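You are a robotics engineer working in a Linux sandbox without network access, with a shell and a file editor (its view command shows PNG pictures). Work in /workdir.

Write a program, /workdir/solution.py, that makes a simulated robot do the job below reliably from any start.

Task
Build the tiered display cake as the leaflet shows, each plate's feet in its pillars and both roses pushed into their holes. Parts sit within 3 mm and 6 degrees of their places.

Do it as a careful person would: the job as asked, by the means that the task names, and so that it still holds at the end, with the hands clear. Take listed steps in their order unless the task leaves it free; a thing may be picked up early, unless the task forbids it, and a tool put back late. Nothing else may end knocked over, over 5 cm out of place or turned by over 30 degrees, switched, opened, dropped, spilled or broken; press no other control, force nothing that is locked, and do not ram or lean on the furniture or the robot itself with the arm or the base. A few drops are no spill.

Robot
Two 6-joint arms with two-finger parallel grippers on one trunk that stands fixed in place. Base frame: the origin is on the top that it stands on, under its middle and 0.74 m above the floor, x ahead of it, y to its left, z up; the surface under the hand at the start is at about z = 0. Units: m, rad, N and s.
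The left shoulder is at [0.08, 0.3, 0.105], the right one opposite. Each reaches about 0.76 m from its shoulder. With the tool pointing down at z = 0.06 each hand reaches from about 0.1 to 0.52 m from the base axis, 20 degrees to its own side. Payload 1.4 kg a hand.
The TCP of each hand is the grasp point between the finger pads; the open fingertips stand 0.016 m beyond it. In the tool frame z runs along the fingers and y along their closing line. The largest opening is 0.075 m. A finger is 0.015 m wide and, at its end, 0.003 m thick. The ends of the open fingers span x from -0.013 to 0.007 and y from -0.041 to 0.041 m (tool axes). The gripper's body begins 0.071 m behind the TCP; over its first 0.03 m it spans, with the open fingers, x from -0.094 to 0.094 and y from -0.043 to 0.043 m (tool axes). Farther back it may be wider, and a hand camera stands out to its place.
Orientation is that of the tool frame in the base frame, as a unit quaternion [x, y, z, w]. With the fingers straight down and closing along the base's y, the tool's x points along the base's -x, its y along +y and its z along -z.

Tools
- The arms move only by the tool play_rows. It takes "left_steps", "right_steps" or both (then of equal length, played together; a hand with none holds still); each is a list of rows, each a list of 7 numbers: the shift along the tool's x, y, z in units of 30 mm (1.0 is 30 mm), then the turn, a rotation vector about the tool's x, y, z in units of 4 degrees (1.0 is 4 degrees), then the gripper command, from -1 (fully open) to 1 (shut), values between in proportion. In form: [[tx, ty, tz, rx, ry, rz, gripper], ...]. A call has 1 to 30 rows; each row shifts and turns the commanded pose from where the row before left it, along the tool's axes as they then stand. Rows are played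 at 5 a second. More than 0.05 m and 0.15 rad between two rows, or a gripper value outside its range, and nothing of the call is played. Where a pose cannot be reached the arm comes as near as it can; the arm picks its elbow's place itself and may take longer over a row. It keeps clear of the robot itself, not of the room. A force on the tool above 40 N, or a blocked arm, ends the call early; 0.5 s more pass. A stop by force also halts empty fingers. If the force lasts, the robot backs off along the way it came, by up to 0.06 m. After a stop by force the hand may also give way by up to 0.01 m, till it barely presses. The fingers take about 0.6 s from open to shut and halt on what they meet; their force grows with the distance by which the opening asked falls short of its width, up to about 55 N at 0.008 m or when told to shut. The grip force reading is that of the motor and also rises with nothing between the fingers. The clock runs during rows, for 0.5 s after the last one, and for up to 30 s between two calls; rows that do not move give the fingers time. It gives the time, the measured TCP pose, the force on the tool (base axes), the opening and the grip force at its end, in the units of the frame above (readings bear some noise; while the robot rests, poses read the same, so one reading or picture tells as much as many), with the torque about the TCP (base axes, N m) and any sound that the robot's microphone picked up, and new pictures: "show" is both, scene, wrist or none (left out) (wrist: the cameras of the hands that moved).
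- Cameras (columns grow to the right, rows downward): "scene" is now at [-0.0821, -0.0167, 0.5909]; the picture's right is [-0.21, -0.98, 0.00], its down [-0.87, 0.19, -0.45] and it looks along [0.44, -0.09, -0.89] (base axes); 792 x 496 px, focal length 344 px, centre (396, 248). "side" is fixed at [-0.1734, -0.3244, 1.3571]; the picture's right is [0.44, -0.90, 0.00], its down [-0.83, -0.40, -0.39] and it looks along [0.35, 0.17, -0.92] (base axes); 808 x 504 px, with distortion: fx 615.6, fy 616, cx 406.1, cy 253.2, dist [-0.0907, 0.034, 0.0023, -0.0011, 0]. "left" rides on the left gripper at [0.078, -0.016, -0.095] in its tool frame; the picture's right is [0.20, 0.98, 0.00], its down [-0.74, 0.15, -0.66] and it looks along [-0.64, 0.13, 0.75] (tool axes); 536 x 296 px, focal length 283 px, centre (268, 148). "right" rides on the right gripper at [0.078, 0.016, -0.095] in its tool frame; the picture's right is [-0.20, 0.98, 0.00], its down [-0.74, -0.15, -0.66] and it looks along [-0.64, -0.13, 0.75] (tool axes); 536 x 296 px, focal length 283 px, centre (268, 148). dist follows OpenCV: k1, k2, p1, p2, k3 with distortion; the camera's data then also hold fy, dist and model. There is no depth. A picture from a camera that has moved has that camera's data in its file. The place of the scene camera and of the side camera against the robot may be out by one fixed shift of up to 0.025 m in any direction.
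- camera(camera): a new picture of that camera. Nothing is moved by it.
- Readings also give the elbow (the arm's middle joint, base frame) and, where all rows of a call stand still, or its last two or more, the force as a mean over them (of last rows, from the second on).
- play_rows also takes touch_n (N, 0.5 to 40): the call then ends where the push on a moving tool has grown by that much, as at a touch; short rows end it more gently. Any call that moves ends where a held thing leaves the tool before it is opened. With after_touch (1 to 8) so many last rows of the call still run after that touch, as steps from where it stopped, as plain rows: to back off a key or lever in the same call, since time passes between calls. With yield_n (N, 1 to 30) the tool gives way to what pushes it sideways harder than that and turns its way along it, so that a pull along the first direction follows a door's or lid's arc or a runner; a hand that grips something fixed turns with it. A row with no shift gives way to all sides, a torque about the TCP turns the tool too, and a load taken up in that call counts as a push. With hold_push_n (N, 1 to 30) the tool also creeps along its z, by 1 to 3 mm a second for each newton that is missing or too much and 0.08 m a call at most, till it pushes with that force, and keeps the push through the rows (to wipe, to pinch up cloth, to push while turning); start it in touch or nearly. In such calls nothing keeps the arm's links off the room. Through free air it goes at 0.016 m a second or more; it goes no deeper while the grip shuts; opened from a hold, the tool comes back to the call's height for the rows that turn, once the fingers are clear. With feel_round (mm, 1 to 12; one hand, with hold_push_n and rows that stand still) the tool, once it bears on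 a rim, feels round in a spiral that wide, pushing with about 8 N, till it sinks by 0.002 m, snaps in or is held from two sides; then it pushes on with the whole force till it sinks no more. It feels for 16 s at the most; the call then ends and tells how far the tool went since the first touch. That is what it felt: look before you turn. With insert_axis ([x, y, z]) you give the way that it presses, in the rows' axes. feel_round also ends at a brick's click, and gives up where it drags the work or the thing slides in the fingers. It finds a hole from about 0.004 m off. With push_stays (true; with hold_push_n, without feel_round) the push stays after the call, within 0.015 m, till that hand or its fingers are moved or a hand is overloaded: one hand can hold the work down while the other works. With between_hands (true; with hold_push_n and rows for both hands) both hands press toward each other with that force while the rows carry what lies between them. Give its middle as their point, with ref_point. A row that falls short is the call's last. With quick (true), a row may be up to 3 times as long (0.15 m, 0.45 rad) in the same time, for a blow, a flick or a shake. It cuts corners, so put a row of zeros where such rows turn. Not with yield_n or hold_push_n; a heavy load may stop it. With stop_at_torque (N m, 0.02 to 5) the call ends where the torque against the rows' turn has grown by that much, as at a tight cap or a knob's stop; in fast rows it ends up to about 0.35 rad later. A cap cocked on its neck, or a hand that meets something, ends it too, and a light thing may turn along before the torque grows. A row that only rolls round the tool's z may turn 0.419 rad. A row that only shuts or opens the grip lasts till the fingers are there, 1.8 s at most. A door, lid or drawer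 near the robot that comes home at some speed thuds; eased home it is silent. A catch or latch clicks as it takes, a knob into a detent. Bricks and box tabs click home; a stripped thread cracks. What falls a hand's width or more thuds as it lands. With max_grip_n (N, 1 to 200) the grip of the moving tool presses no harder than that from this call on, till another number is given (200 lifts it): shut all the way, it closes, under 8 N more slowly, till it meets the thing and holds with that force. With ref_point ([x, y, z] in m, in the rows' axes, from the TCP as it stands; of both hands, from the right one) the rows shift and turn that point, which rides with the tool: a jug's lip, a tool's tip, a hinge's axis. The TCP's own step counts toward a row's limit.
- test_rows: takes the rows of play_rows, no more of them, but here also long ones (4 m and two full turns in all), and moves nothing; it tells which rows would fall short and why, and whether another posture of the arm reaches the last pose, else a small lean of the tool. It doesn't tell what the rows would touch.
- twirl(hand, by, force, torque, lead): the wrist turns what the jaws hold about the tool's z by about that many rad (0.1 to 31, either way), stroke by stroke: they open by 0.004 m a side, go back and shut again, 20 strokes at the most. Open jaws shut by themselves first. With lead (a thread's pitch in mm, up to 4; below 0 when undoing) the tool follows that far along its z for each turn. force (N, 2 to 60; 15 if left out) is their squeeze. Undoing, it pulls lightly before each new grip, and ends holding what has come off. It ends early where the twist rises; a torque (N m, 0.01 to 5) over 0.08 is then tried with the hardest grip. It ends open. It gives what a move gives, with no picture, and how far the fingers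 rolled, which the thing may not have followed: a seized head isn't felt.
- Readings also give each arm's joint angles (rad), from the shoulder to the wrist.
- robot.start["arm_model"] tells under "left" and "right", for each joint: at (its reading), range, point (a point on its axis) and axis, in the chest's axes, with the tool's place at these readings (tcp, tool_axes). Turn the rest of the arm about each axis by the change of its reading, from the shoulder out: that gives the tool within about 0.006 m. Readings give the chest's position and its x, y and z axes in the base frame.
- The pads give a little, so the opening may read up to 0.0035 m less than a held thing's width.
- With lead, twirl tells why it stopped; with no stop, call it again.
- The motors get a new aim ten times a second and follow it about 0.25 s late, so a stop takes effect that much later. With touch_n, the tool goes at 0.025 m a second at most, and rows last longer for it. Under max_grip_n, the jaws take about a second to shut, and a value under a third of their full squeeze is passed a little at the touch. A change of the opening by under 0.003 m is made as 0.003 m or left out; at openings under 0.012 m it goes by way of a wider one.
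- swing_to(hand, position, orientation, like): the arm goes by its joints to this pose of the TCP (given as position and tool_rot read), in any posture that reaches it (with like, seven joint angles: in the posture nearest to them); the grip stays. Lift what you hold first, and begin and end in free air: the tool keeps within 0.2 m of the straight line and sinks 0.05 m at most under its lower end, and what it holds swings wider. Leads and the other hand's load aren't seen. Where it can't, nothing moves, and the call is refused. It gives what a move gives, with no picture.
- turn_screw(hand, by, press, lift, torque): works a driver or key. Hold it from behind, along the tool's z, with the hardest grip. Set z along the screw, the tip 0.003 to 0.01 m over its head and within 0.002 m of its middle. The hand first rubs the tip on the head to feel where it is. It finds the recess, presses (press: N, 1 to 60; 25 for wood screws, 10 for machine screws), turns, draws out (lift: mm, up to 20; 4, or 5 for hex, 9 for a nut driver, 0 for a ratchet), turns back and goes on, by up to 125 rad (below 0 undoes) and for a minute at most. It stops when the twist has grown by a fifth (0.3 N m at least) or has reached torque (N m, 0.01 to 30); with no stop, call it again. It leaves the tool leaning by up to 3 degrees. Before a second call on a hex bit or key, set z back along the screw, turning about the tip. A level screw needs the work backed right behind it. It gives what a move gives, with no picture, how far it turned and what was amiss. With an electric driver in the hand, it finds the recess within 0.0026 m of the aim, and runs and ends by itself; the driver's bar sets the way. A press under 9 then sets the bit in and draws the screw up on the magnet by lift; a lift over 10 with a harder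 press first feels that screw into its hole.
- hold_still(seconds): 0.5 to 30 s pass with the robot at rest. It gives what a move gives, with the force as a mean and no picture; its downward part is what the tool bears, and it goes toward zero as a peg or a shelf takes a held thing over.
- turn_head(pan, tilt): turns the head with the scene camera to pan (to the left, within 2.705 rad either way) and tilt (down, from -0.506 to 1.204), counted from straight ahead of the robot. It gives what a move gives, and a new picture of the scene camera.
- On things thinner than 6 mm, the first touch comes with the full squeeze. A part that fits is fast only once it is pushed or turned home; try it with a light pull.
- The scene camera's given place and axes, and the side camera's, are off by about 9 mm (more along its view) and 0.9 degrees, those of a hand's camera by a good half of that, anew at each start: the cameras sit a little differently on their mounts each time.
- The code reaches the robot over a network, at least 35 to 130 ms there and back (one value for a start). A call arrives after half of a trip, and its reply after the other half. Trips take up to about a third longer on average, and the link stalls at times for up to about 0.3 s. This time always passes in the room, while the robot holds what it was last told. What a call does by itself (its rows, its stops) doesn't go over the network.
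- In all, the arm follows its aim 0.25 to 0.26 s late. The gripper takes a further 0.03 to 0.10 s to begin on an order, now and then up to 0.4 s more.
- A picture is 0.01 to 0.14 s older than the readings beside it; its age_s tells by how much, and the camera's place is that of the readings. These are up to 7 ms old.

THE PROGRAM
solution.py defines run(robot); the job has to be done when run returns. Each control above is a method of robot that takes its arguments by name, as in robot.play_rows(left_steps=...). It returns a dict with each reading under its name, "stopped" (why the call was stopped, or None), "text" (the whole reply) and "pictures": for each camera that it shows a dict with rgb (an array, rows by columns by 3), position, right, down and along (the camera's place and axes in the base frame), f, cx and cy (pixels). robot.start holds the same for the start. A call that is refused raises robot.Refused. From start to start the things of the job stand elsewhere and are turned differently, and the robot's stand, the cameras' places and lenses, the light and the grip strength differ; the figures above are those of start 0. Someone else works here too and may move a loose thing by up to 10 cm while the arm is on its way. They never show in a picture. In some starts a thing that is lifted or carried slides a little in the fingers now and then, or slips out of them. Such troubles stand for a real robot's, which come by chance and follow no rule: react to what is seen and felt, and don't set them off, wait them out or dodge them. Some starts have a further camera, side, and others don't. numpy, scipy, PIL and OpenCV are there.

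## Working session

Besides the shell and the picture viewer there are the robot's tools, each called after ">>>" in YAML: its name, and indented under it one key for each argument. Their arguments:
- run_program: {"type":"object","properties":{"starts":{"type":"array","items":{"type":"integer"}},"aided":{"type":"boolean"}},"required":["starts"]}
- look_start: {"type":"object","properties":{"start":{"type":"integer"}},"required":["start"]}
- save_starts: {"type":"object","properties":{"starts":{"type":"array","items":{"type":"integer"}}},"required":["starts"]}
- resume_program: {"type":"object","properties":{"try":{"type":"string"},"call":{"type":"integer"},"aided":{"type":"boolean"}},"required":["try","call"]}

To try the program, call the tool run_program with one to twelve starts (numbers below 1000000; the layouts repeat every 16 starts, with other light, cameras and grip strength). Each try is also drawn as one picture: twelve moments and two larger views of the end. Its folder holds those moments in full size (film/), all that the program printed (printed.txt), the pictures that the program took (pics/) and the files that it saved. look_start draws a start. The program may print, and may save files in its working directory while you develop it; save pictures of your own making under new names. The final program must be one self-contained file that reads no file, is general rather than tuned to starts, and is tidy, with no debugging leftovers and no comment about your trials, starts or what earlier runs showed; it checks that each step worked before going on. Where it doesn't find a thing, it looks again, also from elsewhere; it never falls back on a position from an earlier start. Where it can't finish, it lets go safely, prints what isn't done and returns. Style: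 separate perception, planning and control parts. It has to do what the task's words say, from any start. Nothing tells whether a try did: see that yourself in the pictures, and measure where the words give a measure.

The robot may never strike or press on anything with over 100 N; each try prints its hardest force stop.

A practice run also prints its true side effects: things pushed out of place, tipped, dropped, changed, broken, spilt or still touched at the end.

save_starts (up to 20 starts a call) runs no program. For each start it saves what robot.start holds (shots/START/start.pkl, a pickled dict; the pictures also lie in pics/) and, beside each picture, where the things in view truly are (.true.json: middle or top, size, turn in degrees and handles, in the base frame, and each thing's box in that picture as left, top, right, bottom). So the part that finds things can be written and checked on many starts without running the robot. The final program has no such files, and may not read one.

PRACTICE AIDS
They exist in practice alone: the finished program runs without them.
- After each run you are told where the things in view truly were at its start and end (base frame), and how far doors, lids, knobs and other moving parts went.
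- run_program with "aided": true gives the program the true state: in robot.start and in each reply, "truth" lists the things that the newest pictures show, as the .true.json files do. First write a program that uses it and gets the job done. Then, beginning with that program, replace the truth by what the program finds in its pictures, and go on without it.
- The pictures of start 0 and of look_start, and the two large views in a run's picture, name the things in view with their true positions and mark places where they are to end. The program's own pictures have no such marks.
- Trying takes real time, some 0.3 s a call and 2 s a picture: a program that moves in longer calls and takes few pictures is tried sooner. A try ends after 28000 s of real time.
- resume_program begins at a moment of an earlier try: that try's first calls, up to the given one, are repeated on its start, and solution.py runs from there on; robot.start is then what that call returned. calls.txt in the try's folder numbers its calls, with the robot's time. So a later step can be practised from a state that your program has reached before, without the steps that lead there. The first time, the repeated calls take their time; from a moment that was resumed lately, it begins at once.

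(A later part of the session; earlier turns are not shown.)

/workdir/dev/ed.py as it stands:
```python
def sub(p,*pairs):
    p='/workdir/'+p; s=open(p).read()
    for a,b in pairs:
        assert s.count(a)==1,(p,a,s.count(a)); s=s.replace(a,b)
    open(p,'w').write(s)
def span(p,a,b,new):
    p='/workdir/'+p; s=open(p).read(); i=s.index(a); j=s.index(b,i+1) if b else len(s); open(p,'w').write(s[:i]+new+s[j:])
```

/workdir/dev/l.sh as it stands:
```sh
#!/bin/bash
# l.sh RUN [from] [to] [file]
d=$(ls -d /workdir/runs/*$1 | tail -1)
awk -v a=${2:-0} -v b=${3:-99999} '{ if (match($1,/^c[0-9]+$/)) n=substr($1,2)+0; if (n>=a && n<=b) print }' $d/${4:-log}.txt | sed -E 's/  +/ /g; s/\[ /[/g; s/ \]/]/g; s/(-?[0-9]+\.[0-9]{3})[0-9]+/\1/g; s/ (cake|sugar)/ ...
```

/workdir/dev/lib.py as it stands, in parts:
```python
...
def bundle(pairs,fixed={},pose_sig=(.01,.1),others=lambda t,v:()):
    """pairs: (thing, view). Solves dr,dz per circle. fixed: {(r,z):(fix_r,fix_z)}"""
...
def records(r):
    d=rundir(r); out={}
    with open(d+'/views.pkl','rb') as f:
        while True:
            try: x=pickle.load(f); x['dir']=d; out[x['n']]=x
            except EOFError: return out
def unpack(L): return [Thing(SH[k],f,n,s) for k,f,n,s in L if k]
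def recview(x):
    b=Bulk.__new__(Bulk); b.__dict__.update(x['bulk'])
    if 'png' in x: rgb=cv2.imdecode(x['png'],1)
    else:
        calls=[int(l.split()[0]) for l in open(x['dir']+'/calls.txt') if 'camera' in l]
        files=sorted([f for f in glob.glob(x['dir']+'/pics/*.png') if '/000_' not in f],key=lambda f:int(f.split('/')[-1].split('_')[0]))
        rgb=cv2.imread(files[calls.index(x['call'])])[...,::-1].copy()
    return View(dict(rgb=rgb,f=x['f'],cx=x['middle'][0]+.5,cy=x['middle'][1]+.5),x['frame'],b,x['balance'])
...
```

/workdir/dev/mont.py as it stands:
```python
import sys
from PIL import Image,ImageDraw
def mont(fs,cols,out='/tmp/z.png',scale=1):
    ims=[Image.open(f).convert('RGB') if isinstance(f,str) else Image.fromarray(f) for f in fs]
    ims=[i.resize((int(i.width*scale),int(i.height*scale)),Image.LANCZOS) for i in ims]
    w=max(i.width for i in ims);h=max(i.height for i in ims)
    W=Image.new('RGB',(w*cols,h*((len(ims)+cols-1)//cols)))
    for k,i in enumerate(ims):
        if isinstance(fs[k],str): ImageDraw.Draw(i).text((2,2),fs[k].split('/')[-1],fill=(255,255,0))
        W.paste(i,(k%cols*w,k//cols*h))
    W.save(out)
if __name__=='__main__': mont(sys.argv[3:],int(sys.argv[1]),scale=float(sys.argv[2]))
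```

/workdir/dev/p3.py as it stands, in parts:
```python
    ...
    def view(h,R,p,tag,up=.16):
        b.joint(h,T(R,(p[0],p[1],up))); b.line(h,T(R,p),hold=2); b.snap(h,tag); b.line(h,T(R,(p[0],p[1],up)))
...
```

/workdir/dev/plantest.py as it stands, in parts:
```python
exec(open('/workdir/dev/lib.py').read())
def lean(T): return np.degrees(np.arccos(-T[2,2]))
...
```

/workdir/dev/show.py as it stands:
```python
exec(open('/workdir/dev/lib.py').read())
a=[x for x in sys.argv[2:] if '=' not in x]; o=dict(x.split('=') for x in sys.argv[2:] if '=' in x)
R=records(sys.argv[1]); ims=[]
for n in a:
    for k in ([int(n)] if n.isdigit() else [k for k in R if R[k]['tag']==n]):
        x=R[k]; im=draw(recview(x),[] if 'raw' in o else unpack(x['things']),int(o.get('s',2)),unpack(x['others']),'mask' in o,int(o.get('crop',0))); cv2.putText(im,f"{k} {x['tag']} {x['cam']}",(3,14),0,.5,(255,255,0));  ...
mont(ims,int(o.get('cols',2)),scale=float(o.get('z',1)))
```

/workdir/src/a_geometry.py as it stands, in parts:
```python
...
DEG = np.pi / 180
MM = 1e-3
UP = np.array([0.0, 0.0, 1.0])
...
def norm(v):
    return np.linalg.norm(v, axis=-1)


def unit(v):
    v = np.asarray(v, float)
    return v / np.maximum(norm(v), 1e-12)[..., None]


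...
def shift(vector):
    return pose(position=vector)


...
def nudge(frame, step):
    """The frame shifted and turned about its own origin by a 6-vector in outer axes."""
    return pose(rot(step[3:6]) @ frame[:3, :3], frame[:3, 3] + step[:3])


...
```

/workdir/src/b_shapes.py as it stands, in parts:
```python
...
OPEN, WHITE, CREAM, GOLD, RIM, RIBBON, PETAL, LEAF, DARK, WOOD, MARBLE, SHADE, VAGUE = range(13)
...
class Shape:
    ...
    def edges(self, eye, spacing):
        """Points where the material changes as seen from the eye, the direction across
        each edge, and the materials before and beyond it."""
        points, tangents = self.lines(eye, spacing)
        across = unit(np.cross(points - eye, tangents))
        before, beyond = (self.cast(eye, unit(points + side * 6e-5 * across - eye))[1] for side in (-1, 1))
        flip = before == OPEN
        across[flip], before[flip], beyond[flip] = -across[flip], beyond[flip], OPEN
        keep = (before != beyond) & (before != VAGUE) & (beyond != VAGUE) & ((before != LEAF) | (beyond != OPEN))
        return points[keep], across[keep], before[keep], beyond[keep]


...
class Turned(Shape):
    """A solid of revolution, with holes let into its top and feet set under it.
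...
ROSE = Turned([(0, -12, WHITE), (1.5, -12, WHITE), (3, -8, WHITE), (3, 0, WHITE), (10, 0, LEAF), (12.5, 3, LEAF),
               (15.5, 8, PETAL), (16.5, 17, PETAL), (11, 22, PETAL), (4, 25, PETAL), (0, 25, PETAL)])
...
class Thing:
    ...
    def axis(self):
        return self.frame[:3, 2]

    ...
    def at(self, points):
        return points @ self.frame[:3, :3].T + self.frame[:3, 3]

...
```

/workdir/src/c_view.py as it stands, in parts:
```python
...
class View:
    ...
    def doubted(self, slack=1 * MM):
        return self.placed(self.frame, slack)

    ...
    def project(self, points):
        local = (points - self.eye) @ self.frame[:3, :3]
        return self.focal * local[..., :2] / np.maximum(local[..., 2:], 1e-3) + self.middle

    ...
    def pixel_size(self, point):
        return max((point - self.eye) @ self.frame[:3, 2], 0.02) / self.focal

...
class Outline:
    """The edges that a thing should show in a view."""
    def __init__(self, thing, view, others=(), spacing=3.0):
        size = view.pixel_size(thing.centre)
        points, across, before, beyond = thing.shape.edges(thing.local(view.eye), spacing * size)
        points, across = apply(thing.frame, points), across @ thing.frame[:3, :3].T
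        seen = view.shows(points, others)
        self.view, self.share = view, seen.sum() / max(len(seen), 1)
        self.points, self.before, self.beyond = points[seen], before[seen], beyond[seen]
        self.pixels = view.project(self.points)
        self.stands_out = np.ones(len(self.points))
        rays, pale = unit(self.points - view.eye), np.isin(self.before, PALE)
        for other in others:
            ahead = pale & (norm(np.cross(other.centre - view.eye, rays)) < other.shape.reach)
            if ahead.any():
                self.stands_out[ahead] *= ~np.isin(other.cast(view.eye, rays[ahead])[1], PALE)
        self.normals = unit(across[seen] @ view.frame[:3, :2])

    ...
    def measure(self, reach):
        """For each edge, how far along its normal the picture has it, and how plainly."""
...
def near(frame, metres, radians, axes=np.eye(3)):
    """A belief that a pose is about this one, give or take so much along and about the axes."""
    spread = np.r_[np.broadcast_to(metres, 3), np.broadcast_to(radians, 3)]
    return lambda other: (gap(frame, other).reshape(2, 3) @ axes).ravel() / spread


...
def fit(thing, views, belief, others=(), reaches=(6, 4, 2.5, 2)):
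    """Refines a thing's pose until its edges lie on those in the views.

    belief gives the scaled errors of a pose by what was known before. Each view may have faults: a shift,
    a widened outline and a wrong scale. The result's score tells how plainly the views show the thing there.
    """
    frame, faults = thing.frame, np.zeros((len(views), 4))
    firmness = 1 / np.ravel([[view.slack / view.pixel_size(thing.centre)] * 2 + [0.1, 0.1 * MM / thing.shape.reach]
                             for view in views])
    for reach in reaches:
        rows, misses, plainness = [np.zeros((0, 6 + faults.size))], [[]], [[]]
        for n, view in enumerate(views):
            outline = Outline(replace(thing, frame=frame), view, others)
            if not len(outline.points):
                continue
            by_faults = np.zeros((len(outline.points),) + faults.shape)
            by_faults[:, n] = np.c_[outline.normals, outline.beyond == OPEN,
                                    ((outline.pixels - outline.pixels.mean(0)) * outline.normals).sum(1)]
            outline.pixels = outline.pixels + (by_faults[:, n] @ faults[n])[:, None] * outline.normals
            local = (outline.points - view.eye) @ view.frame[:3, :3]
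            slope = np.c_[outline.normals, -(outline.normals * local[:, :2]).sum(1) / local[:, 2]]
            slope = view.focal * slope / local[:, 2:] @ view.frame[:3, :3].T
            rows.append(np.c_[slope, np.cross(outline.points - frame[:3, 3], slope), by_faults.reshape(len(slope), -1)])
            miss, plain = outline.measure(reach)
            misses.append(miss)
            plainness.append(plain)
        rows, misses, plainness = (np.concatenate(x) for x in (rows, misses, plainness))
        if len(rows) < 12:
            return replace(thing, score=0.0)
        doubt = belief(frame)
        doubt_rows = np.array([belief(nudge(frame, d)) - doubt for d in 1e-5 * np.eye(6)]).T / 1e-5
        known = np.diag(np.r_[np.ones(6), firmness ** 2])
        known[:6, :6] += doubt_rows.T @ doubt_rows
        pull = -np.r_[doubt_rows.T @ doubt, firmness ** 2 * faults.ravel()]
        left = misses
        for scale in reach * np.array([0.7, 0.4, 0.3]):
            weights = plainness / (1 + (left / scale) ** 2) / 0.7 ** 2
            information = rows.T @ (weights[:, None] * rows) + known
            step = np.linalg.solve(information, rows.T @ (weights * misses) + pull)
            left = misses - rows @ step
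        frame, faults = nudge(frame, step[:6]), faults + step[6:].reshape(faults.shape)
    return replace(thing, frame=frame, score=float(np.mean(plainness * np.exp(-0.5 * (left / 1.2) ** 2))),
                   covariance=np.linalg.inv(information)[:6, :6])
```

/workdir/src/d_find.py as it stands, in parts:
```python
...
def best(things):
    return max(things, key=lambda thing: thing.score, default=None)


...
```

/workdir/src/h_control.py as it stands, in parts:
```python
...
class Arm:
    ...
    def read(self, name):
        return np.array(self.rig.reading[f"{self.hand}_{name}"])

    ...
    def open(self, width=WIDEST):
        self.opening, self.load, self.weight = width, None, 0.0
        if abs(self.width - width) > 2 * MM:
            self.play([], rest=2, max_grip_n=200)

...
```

```bash
cd /workdir && python3 dev/show.py 022_start1 33 34 35 36 37 38 s=4 cols=3 crop=60
```

```text
(no output)
```

View /tmp/z.png

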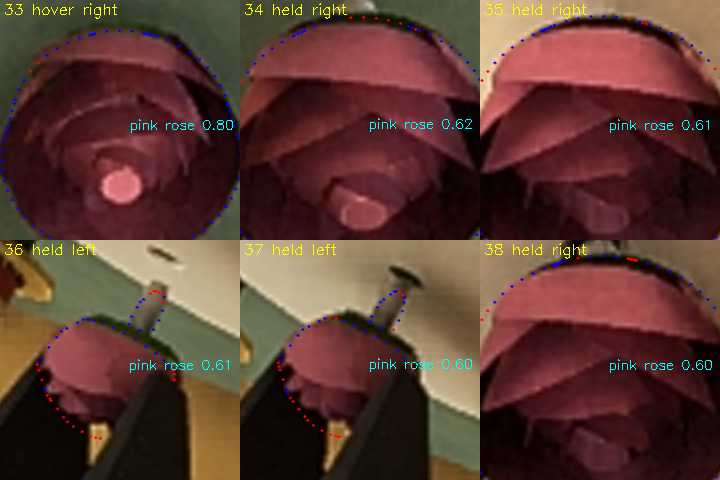

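```bash
cd /workdir && cat dev/lib.py; for r in 020_start0 021_start0 022_start3 022_start5; do echo $r; grep -E "^c[0-9]+ (held|check|hover) <(pink|red)" runs/$r/log.txt | sed -E 's/  +/ /g' | cut -c1-220; done
```

```text
import glob,pickle,sys,time,json
sys.path.insert(0,'/workdir/dev')
for _f in sorted(glob.glob('/workdir/src/*.py')): exec(compile(open(_f).read(),_f,'exec'))
np.set_printoptions(precision=3,suppress=True,linewidth=200)
from mont import mont
def draw(view,things,s=2,others=(),mask=False,crop=None):
    im=cv2.resize(view.rgb,None,fx=s,fy=s,interpolation=cv2.INTER_CUBIC)
    if mask:
        v,u=np.mgrid[0:view.size[1]:2,0:view.size[0]:2]; h=view.bulk.hides(view.eye,view.eye+view.rays(np.c_[u.ravel(),v.ravel()])*2).reshape(u.shape)
        for c in cv2.findContours(h.astype('uint8'),cv2.RETR_LIST,cv2.CHAIN_APPROX_SIMPLE)[0]: cv2.polylines(im,[c*2*s],True,(255,0,255))
    for t in things:
        o=Outline(t,view,[x for x in list(things)+list(others) if x is not t])
        if not len(o.points): continue
        m,p=o.measure(2)
        for px,q in zip(o.pixels,p*np.exp(-.5*m*m)): cv2.circle(im,tuple(np.rint(((px+.5)*s-.5)*16).astype(int)),12,(0,0,255) if q>.3 else (255,0,0),-1,cv2.LINE_AA,4)
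        cv2.putText(im,f'{t.name} {t.score:.2f}',tuple((view.project(t.centre)*s+[10,10]).astype(int)),0,.45,(0,255,255))
    if crop:
        c=(view.project(things[0].centre)*s); im=cv2.getRectSubPix(im,(crop*s,crop*s),tuple(map(float,np.rint(c)+.5)))
    return im
def picframe(p): return pose(Rotation.from_matrix(np.c_[p['right'],p['down'],p['along']]).as_matrix(),p['position'])
ARMS={h:ArmModel(h) for h in HANDS}
def logview(l,C=None):
    o=l['last']; v=View(l['pic'],picframe(l['pic']),None)
    A={h:ArmModel(h) for h in HANDS}
    if C is not None:
        A[l['cam']].base=C@inverse(v.frame)@A[l['cam']].base; v.frame=C
    v.bulk=Bulk([(A[h],A[h].joints(o[h+'_joint angles']),o[h+'_width']) for h in HANDS]); return v
def bundle(pairs,fixed={},pose_sig=(.01,.1),others=lambda t,v:()):
    """pairs: (thing, view). Solves dr,dz per circle. fixed: {(r,z):(fix_r,fix_z)}"""
    keys={};blocks=[]
    for t,v in pairs:
        o=Outline(t,v,others(t,v)); 
        if len(o.points)<12: continue
        m,p=o.measure(3); P=apply(inverse(t.frame),o.points); sh=t.shape
        d=np.abs(norm(P[:,None,:2]-sh.origins[:,:2])-sh.start)+np.abs(P[:,None,2]-sh.origins[:,2]); c=d.argmin(1); ok=d.min(1)<1e-6
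        loc=(o.points-v.eye)@v.frame[:3,:3]; sl=v.focal*np.c_[o.normals,-(o.normals*loc[:,:2]).sum(1)/loc[:,2]]/loc[:,2:]@v.frame[:3,:3].T
        A=np.c_[sl,np.cross(o.points-t.frame[:3,3],sl)]; B=np.zeros((len(A),80)); sl=sl@t.frame[:3,:3]
        for i in np.where(ok)[0]:
            og=sh.origins[c[i]]; k=(round(sh.start[c[i]]*1e3,1),round(og[2]*1e3,1)); j=keys.setdefault(k,len(keys))
            B[i,2+2*j]=sl[i]@unit((P[i]-og)*[1,1,0])*MM; B[i,3+2*j]=sl[i,2]*MM; B[i,int(og[2]<0)]=sl[i]@(np.sign(og)*[1,1,0])*MM
        blocks.append((A[ok],B[ok],m[ok],p[ok]))
    left=[b[2] for b in blocks]
    for sc in (2,1,.7,.7):
        H=np.eye(80)*.05; g=np.zeros(80)
        for k,f in fixed.items():
            for a in (0,1):
                if f[a] and k in keys: H[2+2*keys[k]+a,2+2*keys[k]+a]=1e9
        S=[]
        for (A,B,m,p),l in zip(blocks,left):
            w=p/(1+(l/sc)**2); Ai=np.linalg.inv(A.T@(w[:,None]*A)+np.diag(np.repeat(1/np.array(pose_sig)**2,3))); AB=A.T@(w[:,None]*B)
            H+=B.T@(w[:,None]*B)-AB.T@Ai@AB; g+=B.T@(w*m)-AB.T@Ai@A.T@(w*m); S.append((w,Ai))
        x=np.linalg.solve(H,g); left=[m-B@x-A@Ai@A.T@(w*(m-B@x)) for (A,B,m,p),(w,Ai) in zip(blocks,S)]
    sd=np.sqrt(np.diag(np.linalg.inv(H))); Ball=np.concatenate([b[1] for b in blocks]); l=np.concatenate(left); p=np.concatenate([b[3] for b in blocks])
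    print('views',len(blocks),'holes %+.2f±%.2f feet %+.2f±%.2f'%(x[0],sd[0],x[1],sd[1]))
    for k,j in sorted(keys.items(),key=lambda a:a[0][::-1]):
        s=Ball[:,2+2*j]!=0; print('  (%5.1f,%5.1f) -> r %.2f±%.2f z %.2f±%.2f  n %d plain %.2f med %.2f'%(*k,k[0]+x[2+2*j],sd[2+2*j],k[1]+x[3+2*j],sd[3+2*j],s.sum(),p[s].mean(),np.median(abs(l[s]))))
def truth_of(s):
    T=[]
    for f in glob.glob(f'/workdir/shots/{s%16}/pics/*.true.json'):
        for t in json.load(open(f))['things']:
            if not any(t['centre']==u['centre'] for u in T): T.append(t)
    return T
SH={k:v for k,v in list(globals().items()) if isinstance(v,Shape)}|{'S0':STANDS[MIDDLE],'S1':STANDS[TOP]}
def note(*a,**k): pass
def true_near(p): return ''
def rundir(r): return sorted(glob.glob(f'/workdir/runs/*{r}'))[-1]
def records(r):
    d=rundir(r); out={}
    with open(d+'/views.pkl','rb') as f:
        while True:
            try: x=pickle.load(f); x['dir']=d; out[x['n']]=x
            except EOFError: return out
def unpack(L): return [Thing(SH[k],f,n,s) for k,f,n,s in L if k]
def recview(x):
    b=Bulk.__new__(Bulk); b.__dict__.update(x['bulk'])
    if 'png' in x: rgb=cv2.imdecode(x['png'],1)
    else:
        calls=[int(l.split()[0]) for l in open(x['dir']+'/calls.txt') if 'camera' in l]
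        files=sorted([f for f in glob.glob(x['dir']+'/pics/*.png') if '/000_' not in f],key=lambda f:int(f.split('/')[-1].split('_')[0]))
        rgb=cv2.imread(files[calls.index(x['call'])])[...,::-1].copy()
    return View(dict(rgb=rgb,f=x['f'],cx=x['middle'][0]+.5,cy=x['middle'][1]+.5),x['frame'],b,x['balance'])
def layout(s):
    T=truth_of(s); th={}; loose=[]
    for t in T:
        c=np.array(t['centre']); n=t['name']
        if 'tier' in n:
            sh={'b':BOTTOM,'m':MIDDLE,'t':TOP}[n[0]]; th[sh]=Thing(sh,shift([c[0],c[1],0 if sh is BOTTOM else STAND_HEIGHT]),n)
            if sh in STANDS: th[STANDS[sh]]=Thing(STANDS[sh],th[sh].frame)
        elif n=='leaflet':
            f=pose(turn(2,(t['yaw']+90)*DEG)@turn(1,LEAFLET_LEAN),c); th[LEAFLET]=Thing(LEAFLET,f@shift(-LEAFLET.middle))
        elif 'pillar' in n or 'rose' in n:
            sh=ROSE if 'rose' in n else TALL if 'tall' in n else SHORT; ti=t['tilt']*DEG
            loose.append(Thing(sh,axis_frame(ring(np.sin(ti),np.cos(ti),(t['yaw']-90)*DEG),c)@shift(-sh.middle),n.replace('sugar ','')))
    th[RACK]=Thing(RACK,shift(th[BOTTOM].frame[:3,3]+[0,.285,0]))
    return th,loose
class _U(pickle.Unpickler):
    def persistent_load(s,k): return None if k in('*robot','*none') else np.zeros((296,536,3),'uint8') if k=='*pic' else SH.get(k) or globals()[k]
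def state(r,n=0): return _U(open(sorted(glob.glob(rundir(r)+'/state_*.pkl'))[n],'rb')).load()[1]
020_start0
c76 hover <pink rose [ 0.4691 -0.0337 0.0228] tilt 2.2 az -103 s 0.70> 0.676 TRUE pink sugar rose [0.467, -0.037, 0.019] tilt 0 yaw 66.0 #33
c90 held <pink rose [ 0.4632 -0.0431 0.0604] tilt 6.2 az 94 s 0.61> [-0.4614 -3.6325 1.6902 -8.0019 -0.5027 0.1543] TRUE pink sugar rose [0.461, -0.043, 0.057] tilt 4 yaw 66.0 #34
c95 held <pink rose [ 0.3094 -0.1477 0.1023] tilt 3.3 az -101 s 0.46> [-1.2569 2.2264 -1.9212 3.4054 -1.1786 -0.217 ] TRUE pink sugar rose [0.308, -0.149, 0.102] tilt 5 yaw 95.0 #35 #36
c103 held <pink rose [ 0.311 -0.1485 0.0868] tilt 1.2 az -160 s 0.48> [ 0.0637 0.5127 0.0478 0.4993 -1.2145 -0.0144] TRUE pink sugar rose [0.31, -0.15, 0.086] tilt 2 yaw 95.0 #37 #38
c115 check <pink rose [ 0.3116 -0.1487 0.0708] tilt 2.3 az -91 s 0.71> [ 0.5521 0.4738 0.2896 2.3112 -0.0288 -0.0038] TRUE pink sugar rose [0.31, -0.15, 0.07] tilt 2 yaw 95.0 #39 #40
021_start0
c629 hover <red rose [0.441 0.1677 0.0224] tilt 4.0 az 46 s 0.67> 0.645 TRUE red sugar rose [0.439, 0.167, 0.019] tilt 0 yaw 26.0 #65
c645 held <red rose [0.4336 0.1587 0.0563] tilt 5.6 az 44 s 0.60> [-0.1851 0.1213 0.9243 -0.7956 1.293 -0.0344] TRUE red sugar rose [0.431, 0.158, 0.052] tilt 0 yaw 26.0 #66
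c650 held <red rose [ 0.3131 -0.1479 0.2856] tilt 3.0 az -148 s 0.54> [ 1.7311 1.1977 0.6152 1.6432 -2.5758 0.0197] TRUE red sugar rose [0.313, -0.149, 0.285] tilt 6 yaw 6.0 #67 #68
c654 held <red rose [ 0.3108 -0.149 0.2669] tilt 0.1 az -154 s 0.52> [-0.1031 -0.0142 0.1007 -0.0262 -0.1523 0.0012] TRUE red sugar rose [0.31, -0.151, 0.266] tilt 3 yaw 6.0 #69 #70
c665 check <red rose [ 0.3105 -0.1482 0.251 ] tilt 1.2 az -112 s 0.66> [-0.4752 0.8353 0.5078 1.1566 -0.4641 0.0009] TRUE red sugar rose [0.311, -0.15, 0.25] tilt 2 yaw 7.0 #71 #72
022_start3
c77 hover <pink rose [0.4306 0.0954 0.021 ] tilt 3.4 az 39 s 0.72> 0.666 TRUE pink sugar rose [0.435, 0.098, 0.019] tilt 0 yaw -135.0 #33
c89 held <pink rose [0.4236 0.0852 0.0577] tilt 5.5 az 51 s 0.66> [-0.5225 -0.6456 1.3775 -1.9733 0.8629 0.059 ] TRUE pink sugar rose [0.427, 0.089, 0.054] tilt 1 yaw -136.0 #34
c95 held <pink rose [ 0.3088 -0.2038 0.1021] tilt 4.0 az 111 s 0.50> [ 0.982 -2.7867 -2.152 -3.4464 -1.1995 -0.0522] TRUE pink sugar rose [0.312, -0.204, 0.101] tilt 6 yaw 115.0 #35 #36
c106 held <pink rose [ 0.308 -0.2016 0.0867] tilt 1.0 az -73 s 0.53> [-0.162 -0.3548 0.1444 1.0953 0.3313 0.0167] TRUE pink sugar rose [0.311, -0.202, 0.086] tilt 2 yaw 115.0 #37 #38
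c117 check <pink rose [ 0.307 -0.1994 0.0715] tilt 4.1 az 108 s 0.70> [-0.9599 1.0661 1.0576 -3.9076 -1.2686 -0.0376] TRUE pink sugar rose [0.31, -0.2, 0.07] tilt 2 yaw 115.0 #39 #40
022_start5
c82 hover <pink rose [0.2024 0.2372 0.0217] tilt 3.9 az 29 s 0.71> 0.738 TRUE pink sugar rose [0.203, 0.239, 0.019] tilt 0 yaw -154.0 #33
c94 held <pink rose [0.1931 0.2297 0.0601] tilt 6.0 az 19 s 0.65> [-1.3554 -1.1577 0.225 -0.4127 2.1693 -0.0513] TRUE pink sugar rose [0.195, 0.233, 0.057] tilt 1 yaw -154.0 #34
c100 held <pink rose [ 0.3125 -0.2525 0.1042] tilt 1.8 az 66 s 0.50> [ 0.7144 -2.2486 -1.3313 -1.7275 0.644 0.01 ] TRUE pink sugar rose [0.311, -0.253, 0.104] tilt 5 yaw 94.0 #35 #36
c111 held <pink rose [ 0.3101 -0.2506 0.0862] tilt 1.4 az 95 s 0.43> [-0.1498 -0.3516 -0.1036 -1.3343 -0.2382 -0.0005] TRUE pink sugar rose [0.309, -0.251, 0.086] tilt 4 yaw 93.0 #37 #38
c115 held <pink rose [ 0.311 -0.2509 0.0867] tilt 0.3 az -72 s 0.45> [ 0.0587 -0.184 0.3393 0.2576 0.1915 0.0022] TRUE pink sugar rose [0.31, -0.251, 0.086] tilt 3 yaw 93.0 #39 #40
c126 check <pink rose [ 0.311 -0.2498 0.0706] tilt 7.4 az 114 s 0.68> [ 0.0112 -0.1676 0.1882 -6.8167 -2.9951 -0.0393] TRUE pink sugar rose [0.31, -0.249, 0.07] tilt 2 yaw 94.0 #41 #42
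```

```bash
cd /workdir && cat > /tmp/r1.py <<'E'
exec(open('/workdir/dev/lib.py').read())
ims=[]
for r,ns in [('020_start0',[36,39]),('021_start0',[68,71]),('022_start1',[40,43]),('022_start3',[36,39]),('022_start5',[36,41]),('022_start1',[32]),('022_start3',[32])]:
    R=records(r)
    for n in ns:
        x=R[n]; v=recview(x); t=unpack(x['things'])[0]
        c=v.project(t.centre); up=v.project(t.centre+0.01*t.axis)-c; s=1/v.pixel_size(t.centre)*1e-3
        M=cv2.getRotationMatrix2D(tuple(map(float,c)),np.degrees(np.arctan2(up[0],-up[1])),7/s); M[:,2]+=np.array([160,160])-c
        im=cv2.warpAffine(v.rgb,M,(320,320),flags=cv2.INTER_CUBIC); im=(255*(im/255.)**0.6).astype('uint8'); cv2.putText(im,f'{r} {n}',(3,14),0,.5,(255,255,0)); ims.append(im)
mont(ims,4)
E
python3 /tmp/r1.py
```

```text
(no output)
```

View /tmp/z.png

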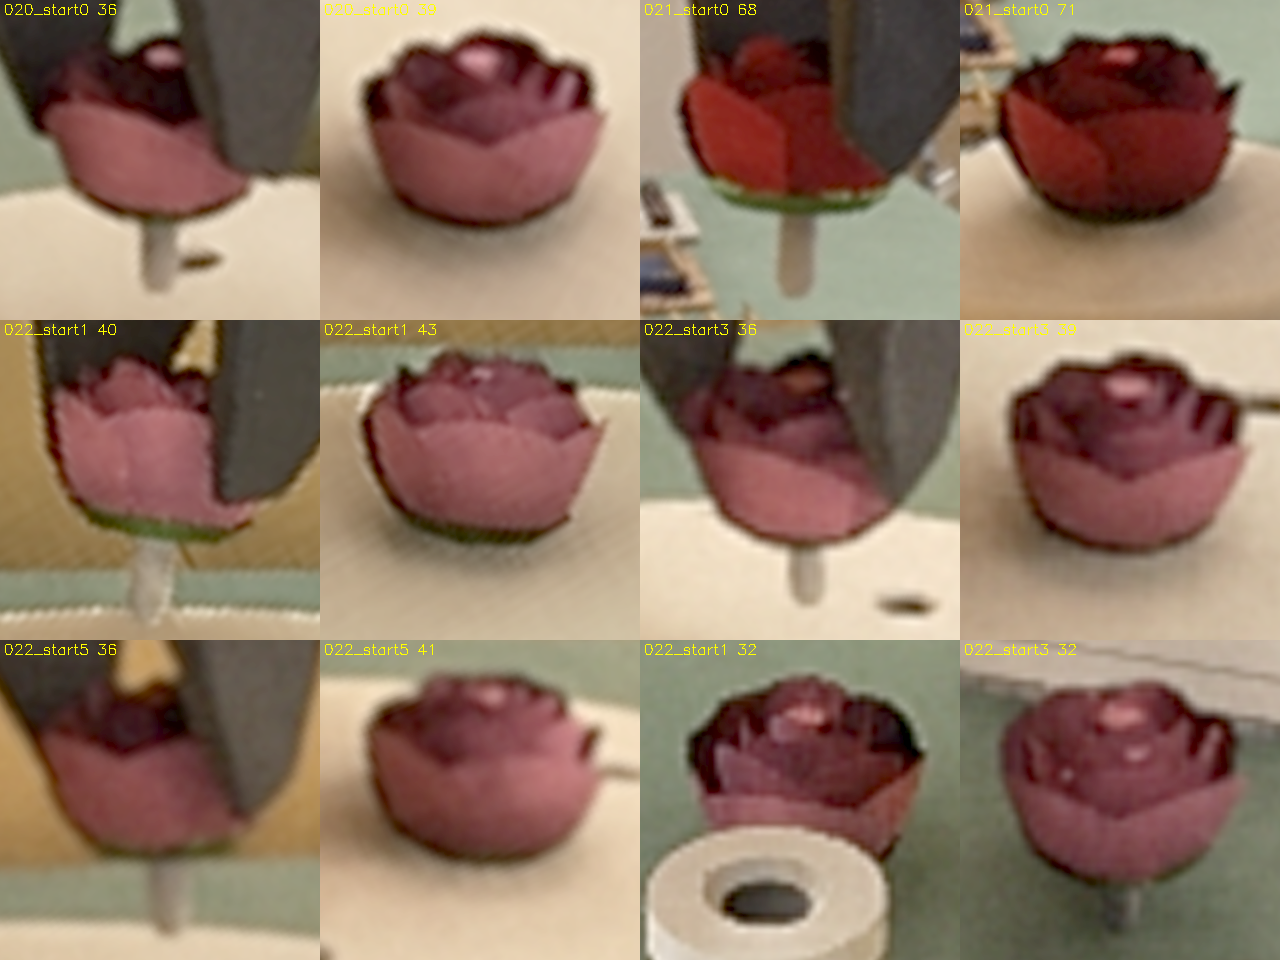

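```bash
cd /workdir && python3 - <<'E'
exec(open('dev/ed.py').read())
sub('src/b_shapes.py',(" & (beyond != VAGUE) & ((before != LEAF) | (beyond != OPEN))"," & (beyond != VAGUE)"))
sub('src/c_view.py',
("        self.stands_out = np.ones(len(self.points))\n","        self.ragged = (self.before == PETAL) & (self.beyond == OPEN)\n        self.stands_out = np.ones(len(self.points))\n"),
("        rows, misses, plainness = [np.zeros((0, 6 + faults.size))], [[]], [[]]","        rows, misses, plainness, spreads = [np.zeros((0, 6 + faults.size))], [[]], [[]], [[]]"),
("            plainness.append(plain)\n","            plainness.append(plain)\n            spreads.append(0.7 + outline.ragged * 1.5 * MM / view.pixel_size(thing.centre))\n"),
("        rows, misses, plainness = (np.concatenate(x) for x in (rows, misses, plainness))","        rows, misses, plainness, spreads = (np.concatenate(x) for x in (rows, misses, plainness, spreads))"),
("/ (1 + (left / scale) ** 2) / 0.7 ** 2","/ (1 + (left / scale) ** 2) / spreads ** 2"))
E
cat > /tmp/r2.py <<'E'
exec(open('/workdir/dev/lib.py').read())
sets=[('020_start0',[[35,36],[37,38]]),('021_start0',[[67,68],[69,70]]),('022_start1',[[35,36],[37,38],[39,40],[41,42]]),('022_start3',[[35,36],[37,38]]),('022_start5',[[35,36],[37,38],[39,40]])]
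pairs=[]
for r,ns in sets:
    R=records(r)
    for n in ns:
        vs=[recview(R[k]).doubted(.3*MM) for k in n]; x=R[n[0]]; t=unpack(x['things'])[0]; ot=unpack(x['others'])
        tr=min(x['truth'],key=lambda u:norm(t.centre-u['centre']))
        out=[]
        for d in ([0,0],[6,0],[-6,0],[0,6],[0,-6]):
            g=replace(t,frame=nudge(t.frame@shift(t.shape.middle),np.r_[0,0,0,np.array(d)*DEG,0])@shift(-t.shape.middle))
            s=fit(g,vs,near(g.frame,2*MM,6*DEG),ot,(8,5,3,2)); out.append(s)
        b=best(out)
        print(r,n,'true',tr['tilt'],'el %.0f'%np.degrees(np.arcsin(min(unit(v.eye-t.centre)[2] for v in vs))),' '.join('(%.1f %.1f|%.2f)'%(*np.degrees(s.axis[:2]),s.score) for s in out),'=> %.1f'%np.degrees(norm(b.axis[:2])),'sd',np.degrees(np.sqrt(np.linalg.eigvalsh(b.covariance[3:5,3:5]))).round(1))
        pairs+=[(b,v) for v in vs if unit(v.eye-t.centre)[2]<.45]
bundle(pairs,{(3,0):(0,1),(0,-12):(1,1),(16.5,17):(1,0),(10,0):(0,1)},(.001,.05))
E
python3 /tmp/r2.py
```

```text
020_start0 [35, 36] true 5 el 20 (1.6 -3.2|0.40) (1.5 -3.8|0.39) (1.4 -2.2|0.36) (2.1 -3.0|0.37) (1.1 -3.4|0.40) => 3.6 sd [0.9 1. ]
020_start0 [37, 38] true 2 el 23 (2.8 5.8|0.30) (2.8 5.5|0.30) (2.6 5.9|0.31) (3.0 5.6|0.29) (2.5 5.5|0.32) => 6.0 sd [0.8 1. ]
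021_start0 [67, 68] true 6 el 9 (-4.6 -2.1|0.53) (-4.4 -2.2|0.54) (-4.2 -1.9|0.54) (-4.4 -2.1|0.52) (-4.5 -2.1|0.53) => 4.6 sd [0.7 0.7]
021_start0 [69, 70] true 3 el 14 (-3.1 -1.1|0.52) (-2.9 -1.1|0.54) (-2.8 -0.9|0.54) (-3.1 -1.2|0.53) (-3.1 -1.2|0.53) => 3.1 sd [0.6 0.7]
022_start1 [35, 36] true 7 el 10 (8.4 -2.4|0.42) (6.2 -2.0|0.45) (6.5 -1.1|0.45) (9.3 -2.2|0.40) (6.9 -1.5|0.45) => 6.5 sd [1.1 1.3]
022_start1 [37, 38] true 8 el 14 (11.7 -4.4|0.37) (9.8 -3.9|0.40) (10.9 -3.5|0.39) (11.9 -4.4|0.39) (7.6 -2.9|0.44) => 8.1 sd [1.  1.3]
022_start1 [39, 40] true 9 el 10 (6.5 -8.8|0.47) (6.1 -8.7|0.46) (6.1 -8.5|0.46) (6.4 -8.9|0.45) (6.1 -9.7|0.46) => 10.9 sd [0.9 1.5]
022_start1 [41, 42] true 9 el 13 (9.1 -8.1|0.43) (8.7 -7.6|0.45) (9.0 -7.4|0.45) (9.1 -7.4|0.45) (8.2 -7.3|0.46) => 10.9 sd [1.  1.5]
022_start3 [35, 36] true 6 el 20 (1.4 0.7|0.39) (1.5 0.9|0.39) (1.4 1.2|0.39) (1.8 1.1|0.40) (1.2 0.8|0.38) => 2.1 sd [0.8 0.9]
022_start3 [37, 38] true 2 el 24 (3.7 -4.8|0.37) (5.0 -6.9|0.35) (3.3 -3.8|0.40) (3.6 -4.1|0.39) (3.1 -4.3|0.38) => 5.1 sd [1.  1.1]
022_start5 [35, 36] true 5 el 10 (1.7 0.7|0.46) (1.4 0.4|0.46) (1.5 0.6|0.47) (1.7 0.6|0.46) (1.5 0.6|0.46) => 1.6 sd [0.7 0.8]
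022_start5 [37, 38] true 4 el 14 (0.4 -1.8|0.37) (0.6 -1.8|0.38) (0.5 -0.9|0.37) (0.8 -0.4|0.38) (0.2 -1.9|0.38) => 1.9 sd [0.8 1.1]
022_start5 [39, 40] true 3 el 14 (0.7 -3.7|0.40) (0.8 -3.9|0.40) (0.4 -2.7|0.42) (0.7 -3.6|0.40) (0.5 -3.7|0.38) => 2.7 sd [0.8 0.9]
views 20 holes +0.00±4.47 feet +0.00±4.47
  (  1.5,-12.0) -> r 1.53±0.36 z -12.92±0.29  n 104 plain 0.40 med 0.48
  (  3.0, -8.0) -> r 2.69±0.22 z -7.62±0.78  n 39 plain 0.34 med 0.35
  (  3.0,  0.0) -> r 3.27±4.30 z -0.00±0.00  n 1 plain 0.09 med 2.85
  ( 10.0,  0.0) -> r 9.91±0.24 z 0.00±0.00  n 257 plain 0.49 med 0.21
  ( 12.5,  3.0) -> r 13.57±0.17 z 3.54±0.16  n 317 plain 0.62 med 0.43
  ( 15.5,  8.0) -> r 15.16±0.15 z 7.76±0.35  n 75 plain 0.90 med 0.46
  ( 16.5, 17.0) -> r 16.50±0.00 z 17.33±0.27  n 124 plain 0.43 med 0.96
  ( 11.0, 22.0) -> r 12.09±0.61 z 21.64±0.40  n 101 plain 0.46 med 0.91
  (  4.0, 25.0) -> r 6.22±0.93 z 23.45±0.29  n 91 plain 0.50 med 0.73
```

```bash
cd /workdir && cat > /tmp/r3.py <<'E'
exec(open('/workdir/dev/lib.py').read())
ROSE2=Turned(eval(sys.argv[1])) if len(sys.argv)>1 else ROSE
ims=[]
for r,ns in [('020_start0',[36]),('021_start0',[68,69]),('022_start1',[36,40]),('022_start5',[36])]:
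    R=records(r)
    for n in ns:
        x=R[n]; v=recview(x); t=replace(unpack(x['things'])[0],shape=ROSE2); ot=unpack(x['others'])
        t=fit(t,[v],near(t.frame,1*MM,5*DEG),ot,(8,5,3,2,2,2))
        c=v.project(t.at(UP*.003)); up=v.project(t.at(UP*.013))-c; s=1/v.pixel_size(t.centre)*1e-3
        M=cv2.getRotationMatrix2D(tuple(map(float,c)),np.degrees(np.arctan2(up[0],-up[1])),10/s); M[:,2]+=np.array([200,230])-c
        im=cv2.warpAffine(v.rgb,M,(400,420),flags=cv2.INTER_CUBIC); im=(255*(im/255.)**0.6).astype('uint8'); cv2.putText(im,f'{r} {n} {np.degrees(t.axis[:2]).round(1)}',(3,14),0,.5,(255,255,0))
        o=Outline(t,v,ot,1.5); m,p=o.measure(2)
        for px,nn,mm,pp in zip(o.pixels,o.normals,m,p):
            a=M@np.r_[px,1]; b=M@np.r_[px+mm*nn,1]; cv2.circle(im,tuple(np.rint(a).astype(int)),1,(0,0,255),-1)
            if pp>.2: cv2.circle(im,tuple(np.rint(b).astype(int)),1,(255,255,0),-1)
        ims.append(im)
mont(ims,3)
E
python3 /tmp/r3.py
```

```text
(no output)
```

View /tmp/z.png

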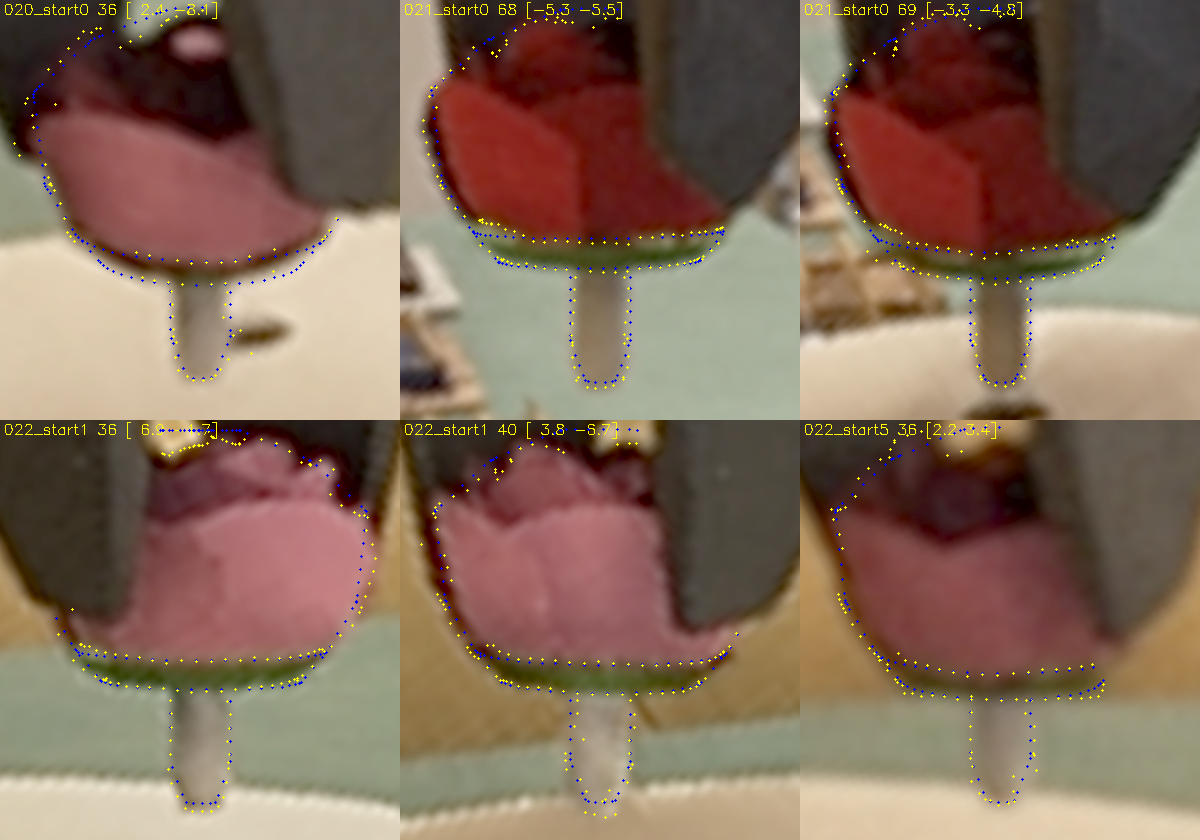

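```bash
cd /workdir && W=330 dev/l.sh 022_start5 60 300 | grep -E "stock|SETB|overview"; grep -E "^c(2[5-9][0-9]|300) " runs/022_start5/log.txt | grep stock | sed 's/.*#//' | tr '\n' ' '
```

```text
c65 overview < [.310 -.243 .037] tilt .5 az -77 s .81> [< [.572 .043 .136] tilt 25.0 az -2 s .71> < [.309 .035 .011] tilt .0 az -38 s .77> < [.292 -.500 .017] tilt .0 az 0 s .00> < [.292 -.500 .003] tilt .0 az 0 s .00> < [.457 -.504 .017] tilt .0 az 0 s .00> < [.457 -.504 .003] tilt .0 az 0 s .00>] 
c66 stock [<pink rose [.202 .241 .018] tilt .2 az -116 s .93> <red rose [.486 -.417 .011] tilt 54.0 az 153 s .89> <tall pillar [.126 .128 .031] tilt .6 az 4 s .69> <tall pillar [.196 .114 .031] tilt .7 az 68 s .69> <tall pillar [.450 .116 .031] tilt .5 az 19 s .65> <tall pillar [.194 -.085 .031] tilt .5 az 0 s .67> <short pillar
c68 stock [<pink rose [.202 .238 .022] tilt .1 az -48 s .73>] #30
c129 stock [<short pillar [.414 .013 .007] tilt 90.4 az -94 s .60>] #43
c129 SETBACK the tall pillar is not where it was 
c133 stock [<tall pillar [.199 .112 .028] tilt .8 az 3 s .66> <tall pillar [.128 .126 .026] tilt .4 az 30 s .79>] #44
c181 stock [<short pillar [.140 -.033 .008] tilt 92.2 az 128 s .72> <tall pillar [.197 .112 .027] tilt .6 az 42 s .79>] #55
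c231 stock [<short pillar [.413 .014 .008] tilt 90.1 az -96 s .60> <short pillar [.244 -.022 .01] tilt 91.7 az -80 s .89> <short pillar [.139 -.032 .008] tilt 90.6 az 127 s .63> <tall pillar [.195 -.085 .026] tilt .6 az 41 s .80>] #66
c285 stock [<red rose [.488 -.418 .014] tilt 84.1 az 153 s .89> <tall pillar [.450 .116 .031] tilt .5 az 16 s .64> <short pillar [-.000 -.042 .026] tilt 179.5 az -151 s .47> <short pillar [-.041 -.015 .026] tilt 3.0 az 168 s .42> <short pillar [.139 -.032 .008] tilt 90.1 az 128 s .65> <short pillar [.413 .015 .008] tilt 89.9 az 
c287 stock [] #80
c287 SETBACK the tall pillar is not where it was 
c290 stock [<red rose [.488 -.418 .014] tilt 84.1 az 153 s .90> <tall pillar [.450 .116 .031] tilt .5 az 18 s .65> <short pillar [. -.042 .026] tilt 179.5 az 163 s .51> <short pillar [.138 -.032 .008] tilt 90.1 az 128 s .67> <short pillar [.413 .015 .008] tilt 90.0 az -96 s .69> <short pillar [.422 -.071 .008] tilt 90.2 az 6 s .
c292 stock [] #82
c292 SETBACK the tall pillar is not where it was 
c294 stock [<red rose [.488 -.418 .014] tilt 84.1 az 152 s .89> <tall pillar [.450 .116 .031] tilt .5 az 17 s .65> <short pillar [.000 -.042 .026] tilt 179.6 az 160 s .52> <short pillar [.139 -.032 .008] tilt 90.1 az 128 s .65> <short pillar [.413 .015 .008] tilt 90.1 az -96 s .70> <short pillar [.422 -.071 .008] tilt 90.2 az 6 
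c296 stock [] #84
c296 SETBACK the tall pillar is not where it was 
c298 stock [<red rose [.488 -.419 .014] tilt 84.1 az 153 s .90> <tall pillar [.450 .116 .031] tilt .5 az 19 s .65> <short pillar [-.008 -.041 .026] tilt 179.5 az 77 s .45> <short pillar [.138 -.032 .008] tilt 90.1 az 129 s .66> <short pillar [.413 .015 .008] tilt 90.0 az -96 s .69> <short pillar [.422 -.071 .008] tilt 90.2 az 6 
c300 stock [] #86
c300 SETBACK the tall pillar is not where it was 
79 80 81 82 83 84 85 86 
```

```bash
cd /workdir && python3 dev/show.py 022_start5 79 80 43 s=1 cols=2 mask=1
```

```text
(no output)
```

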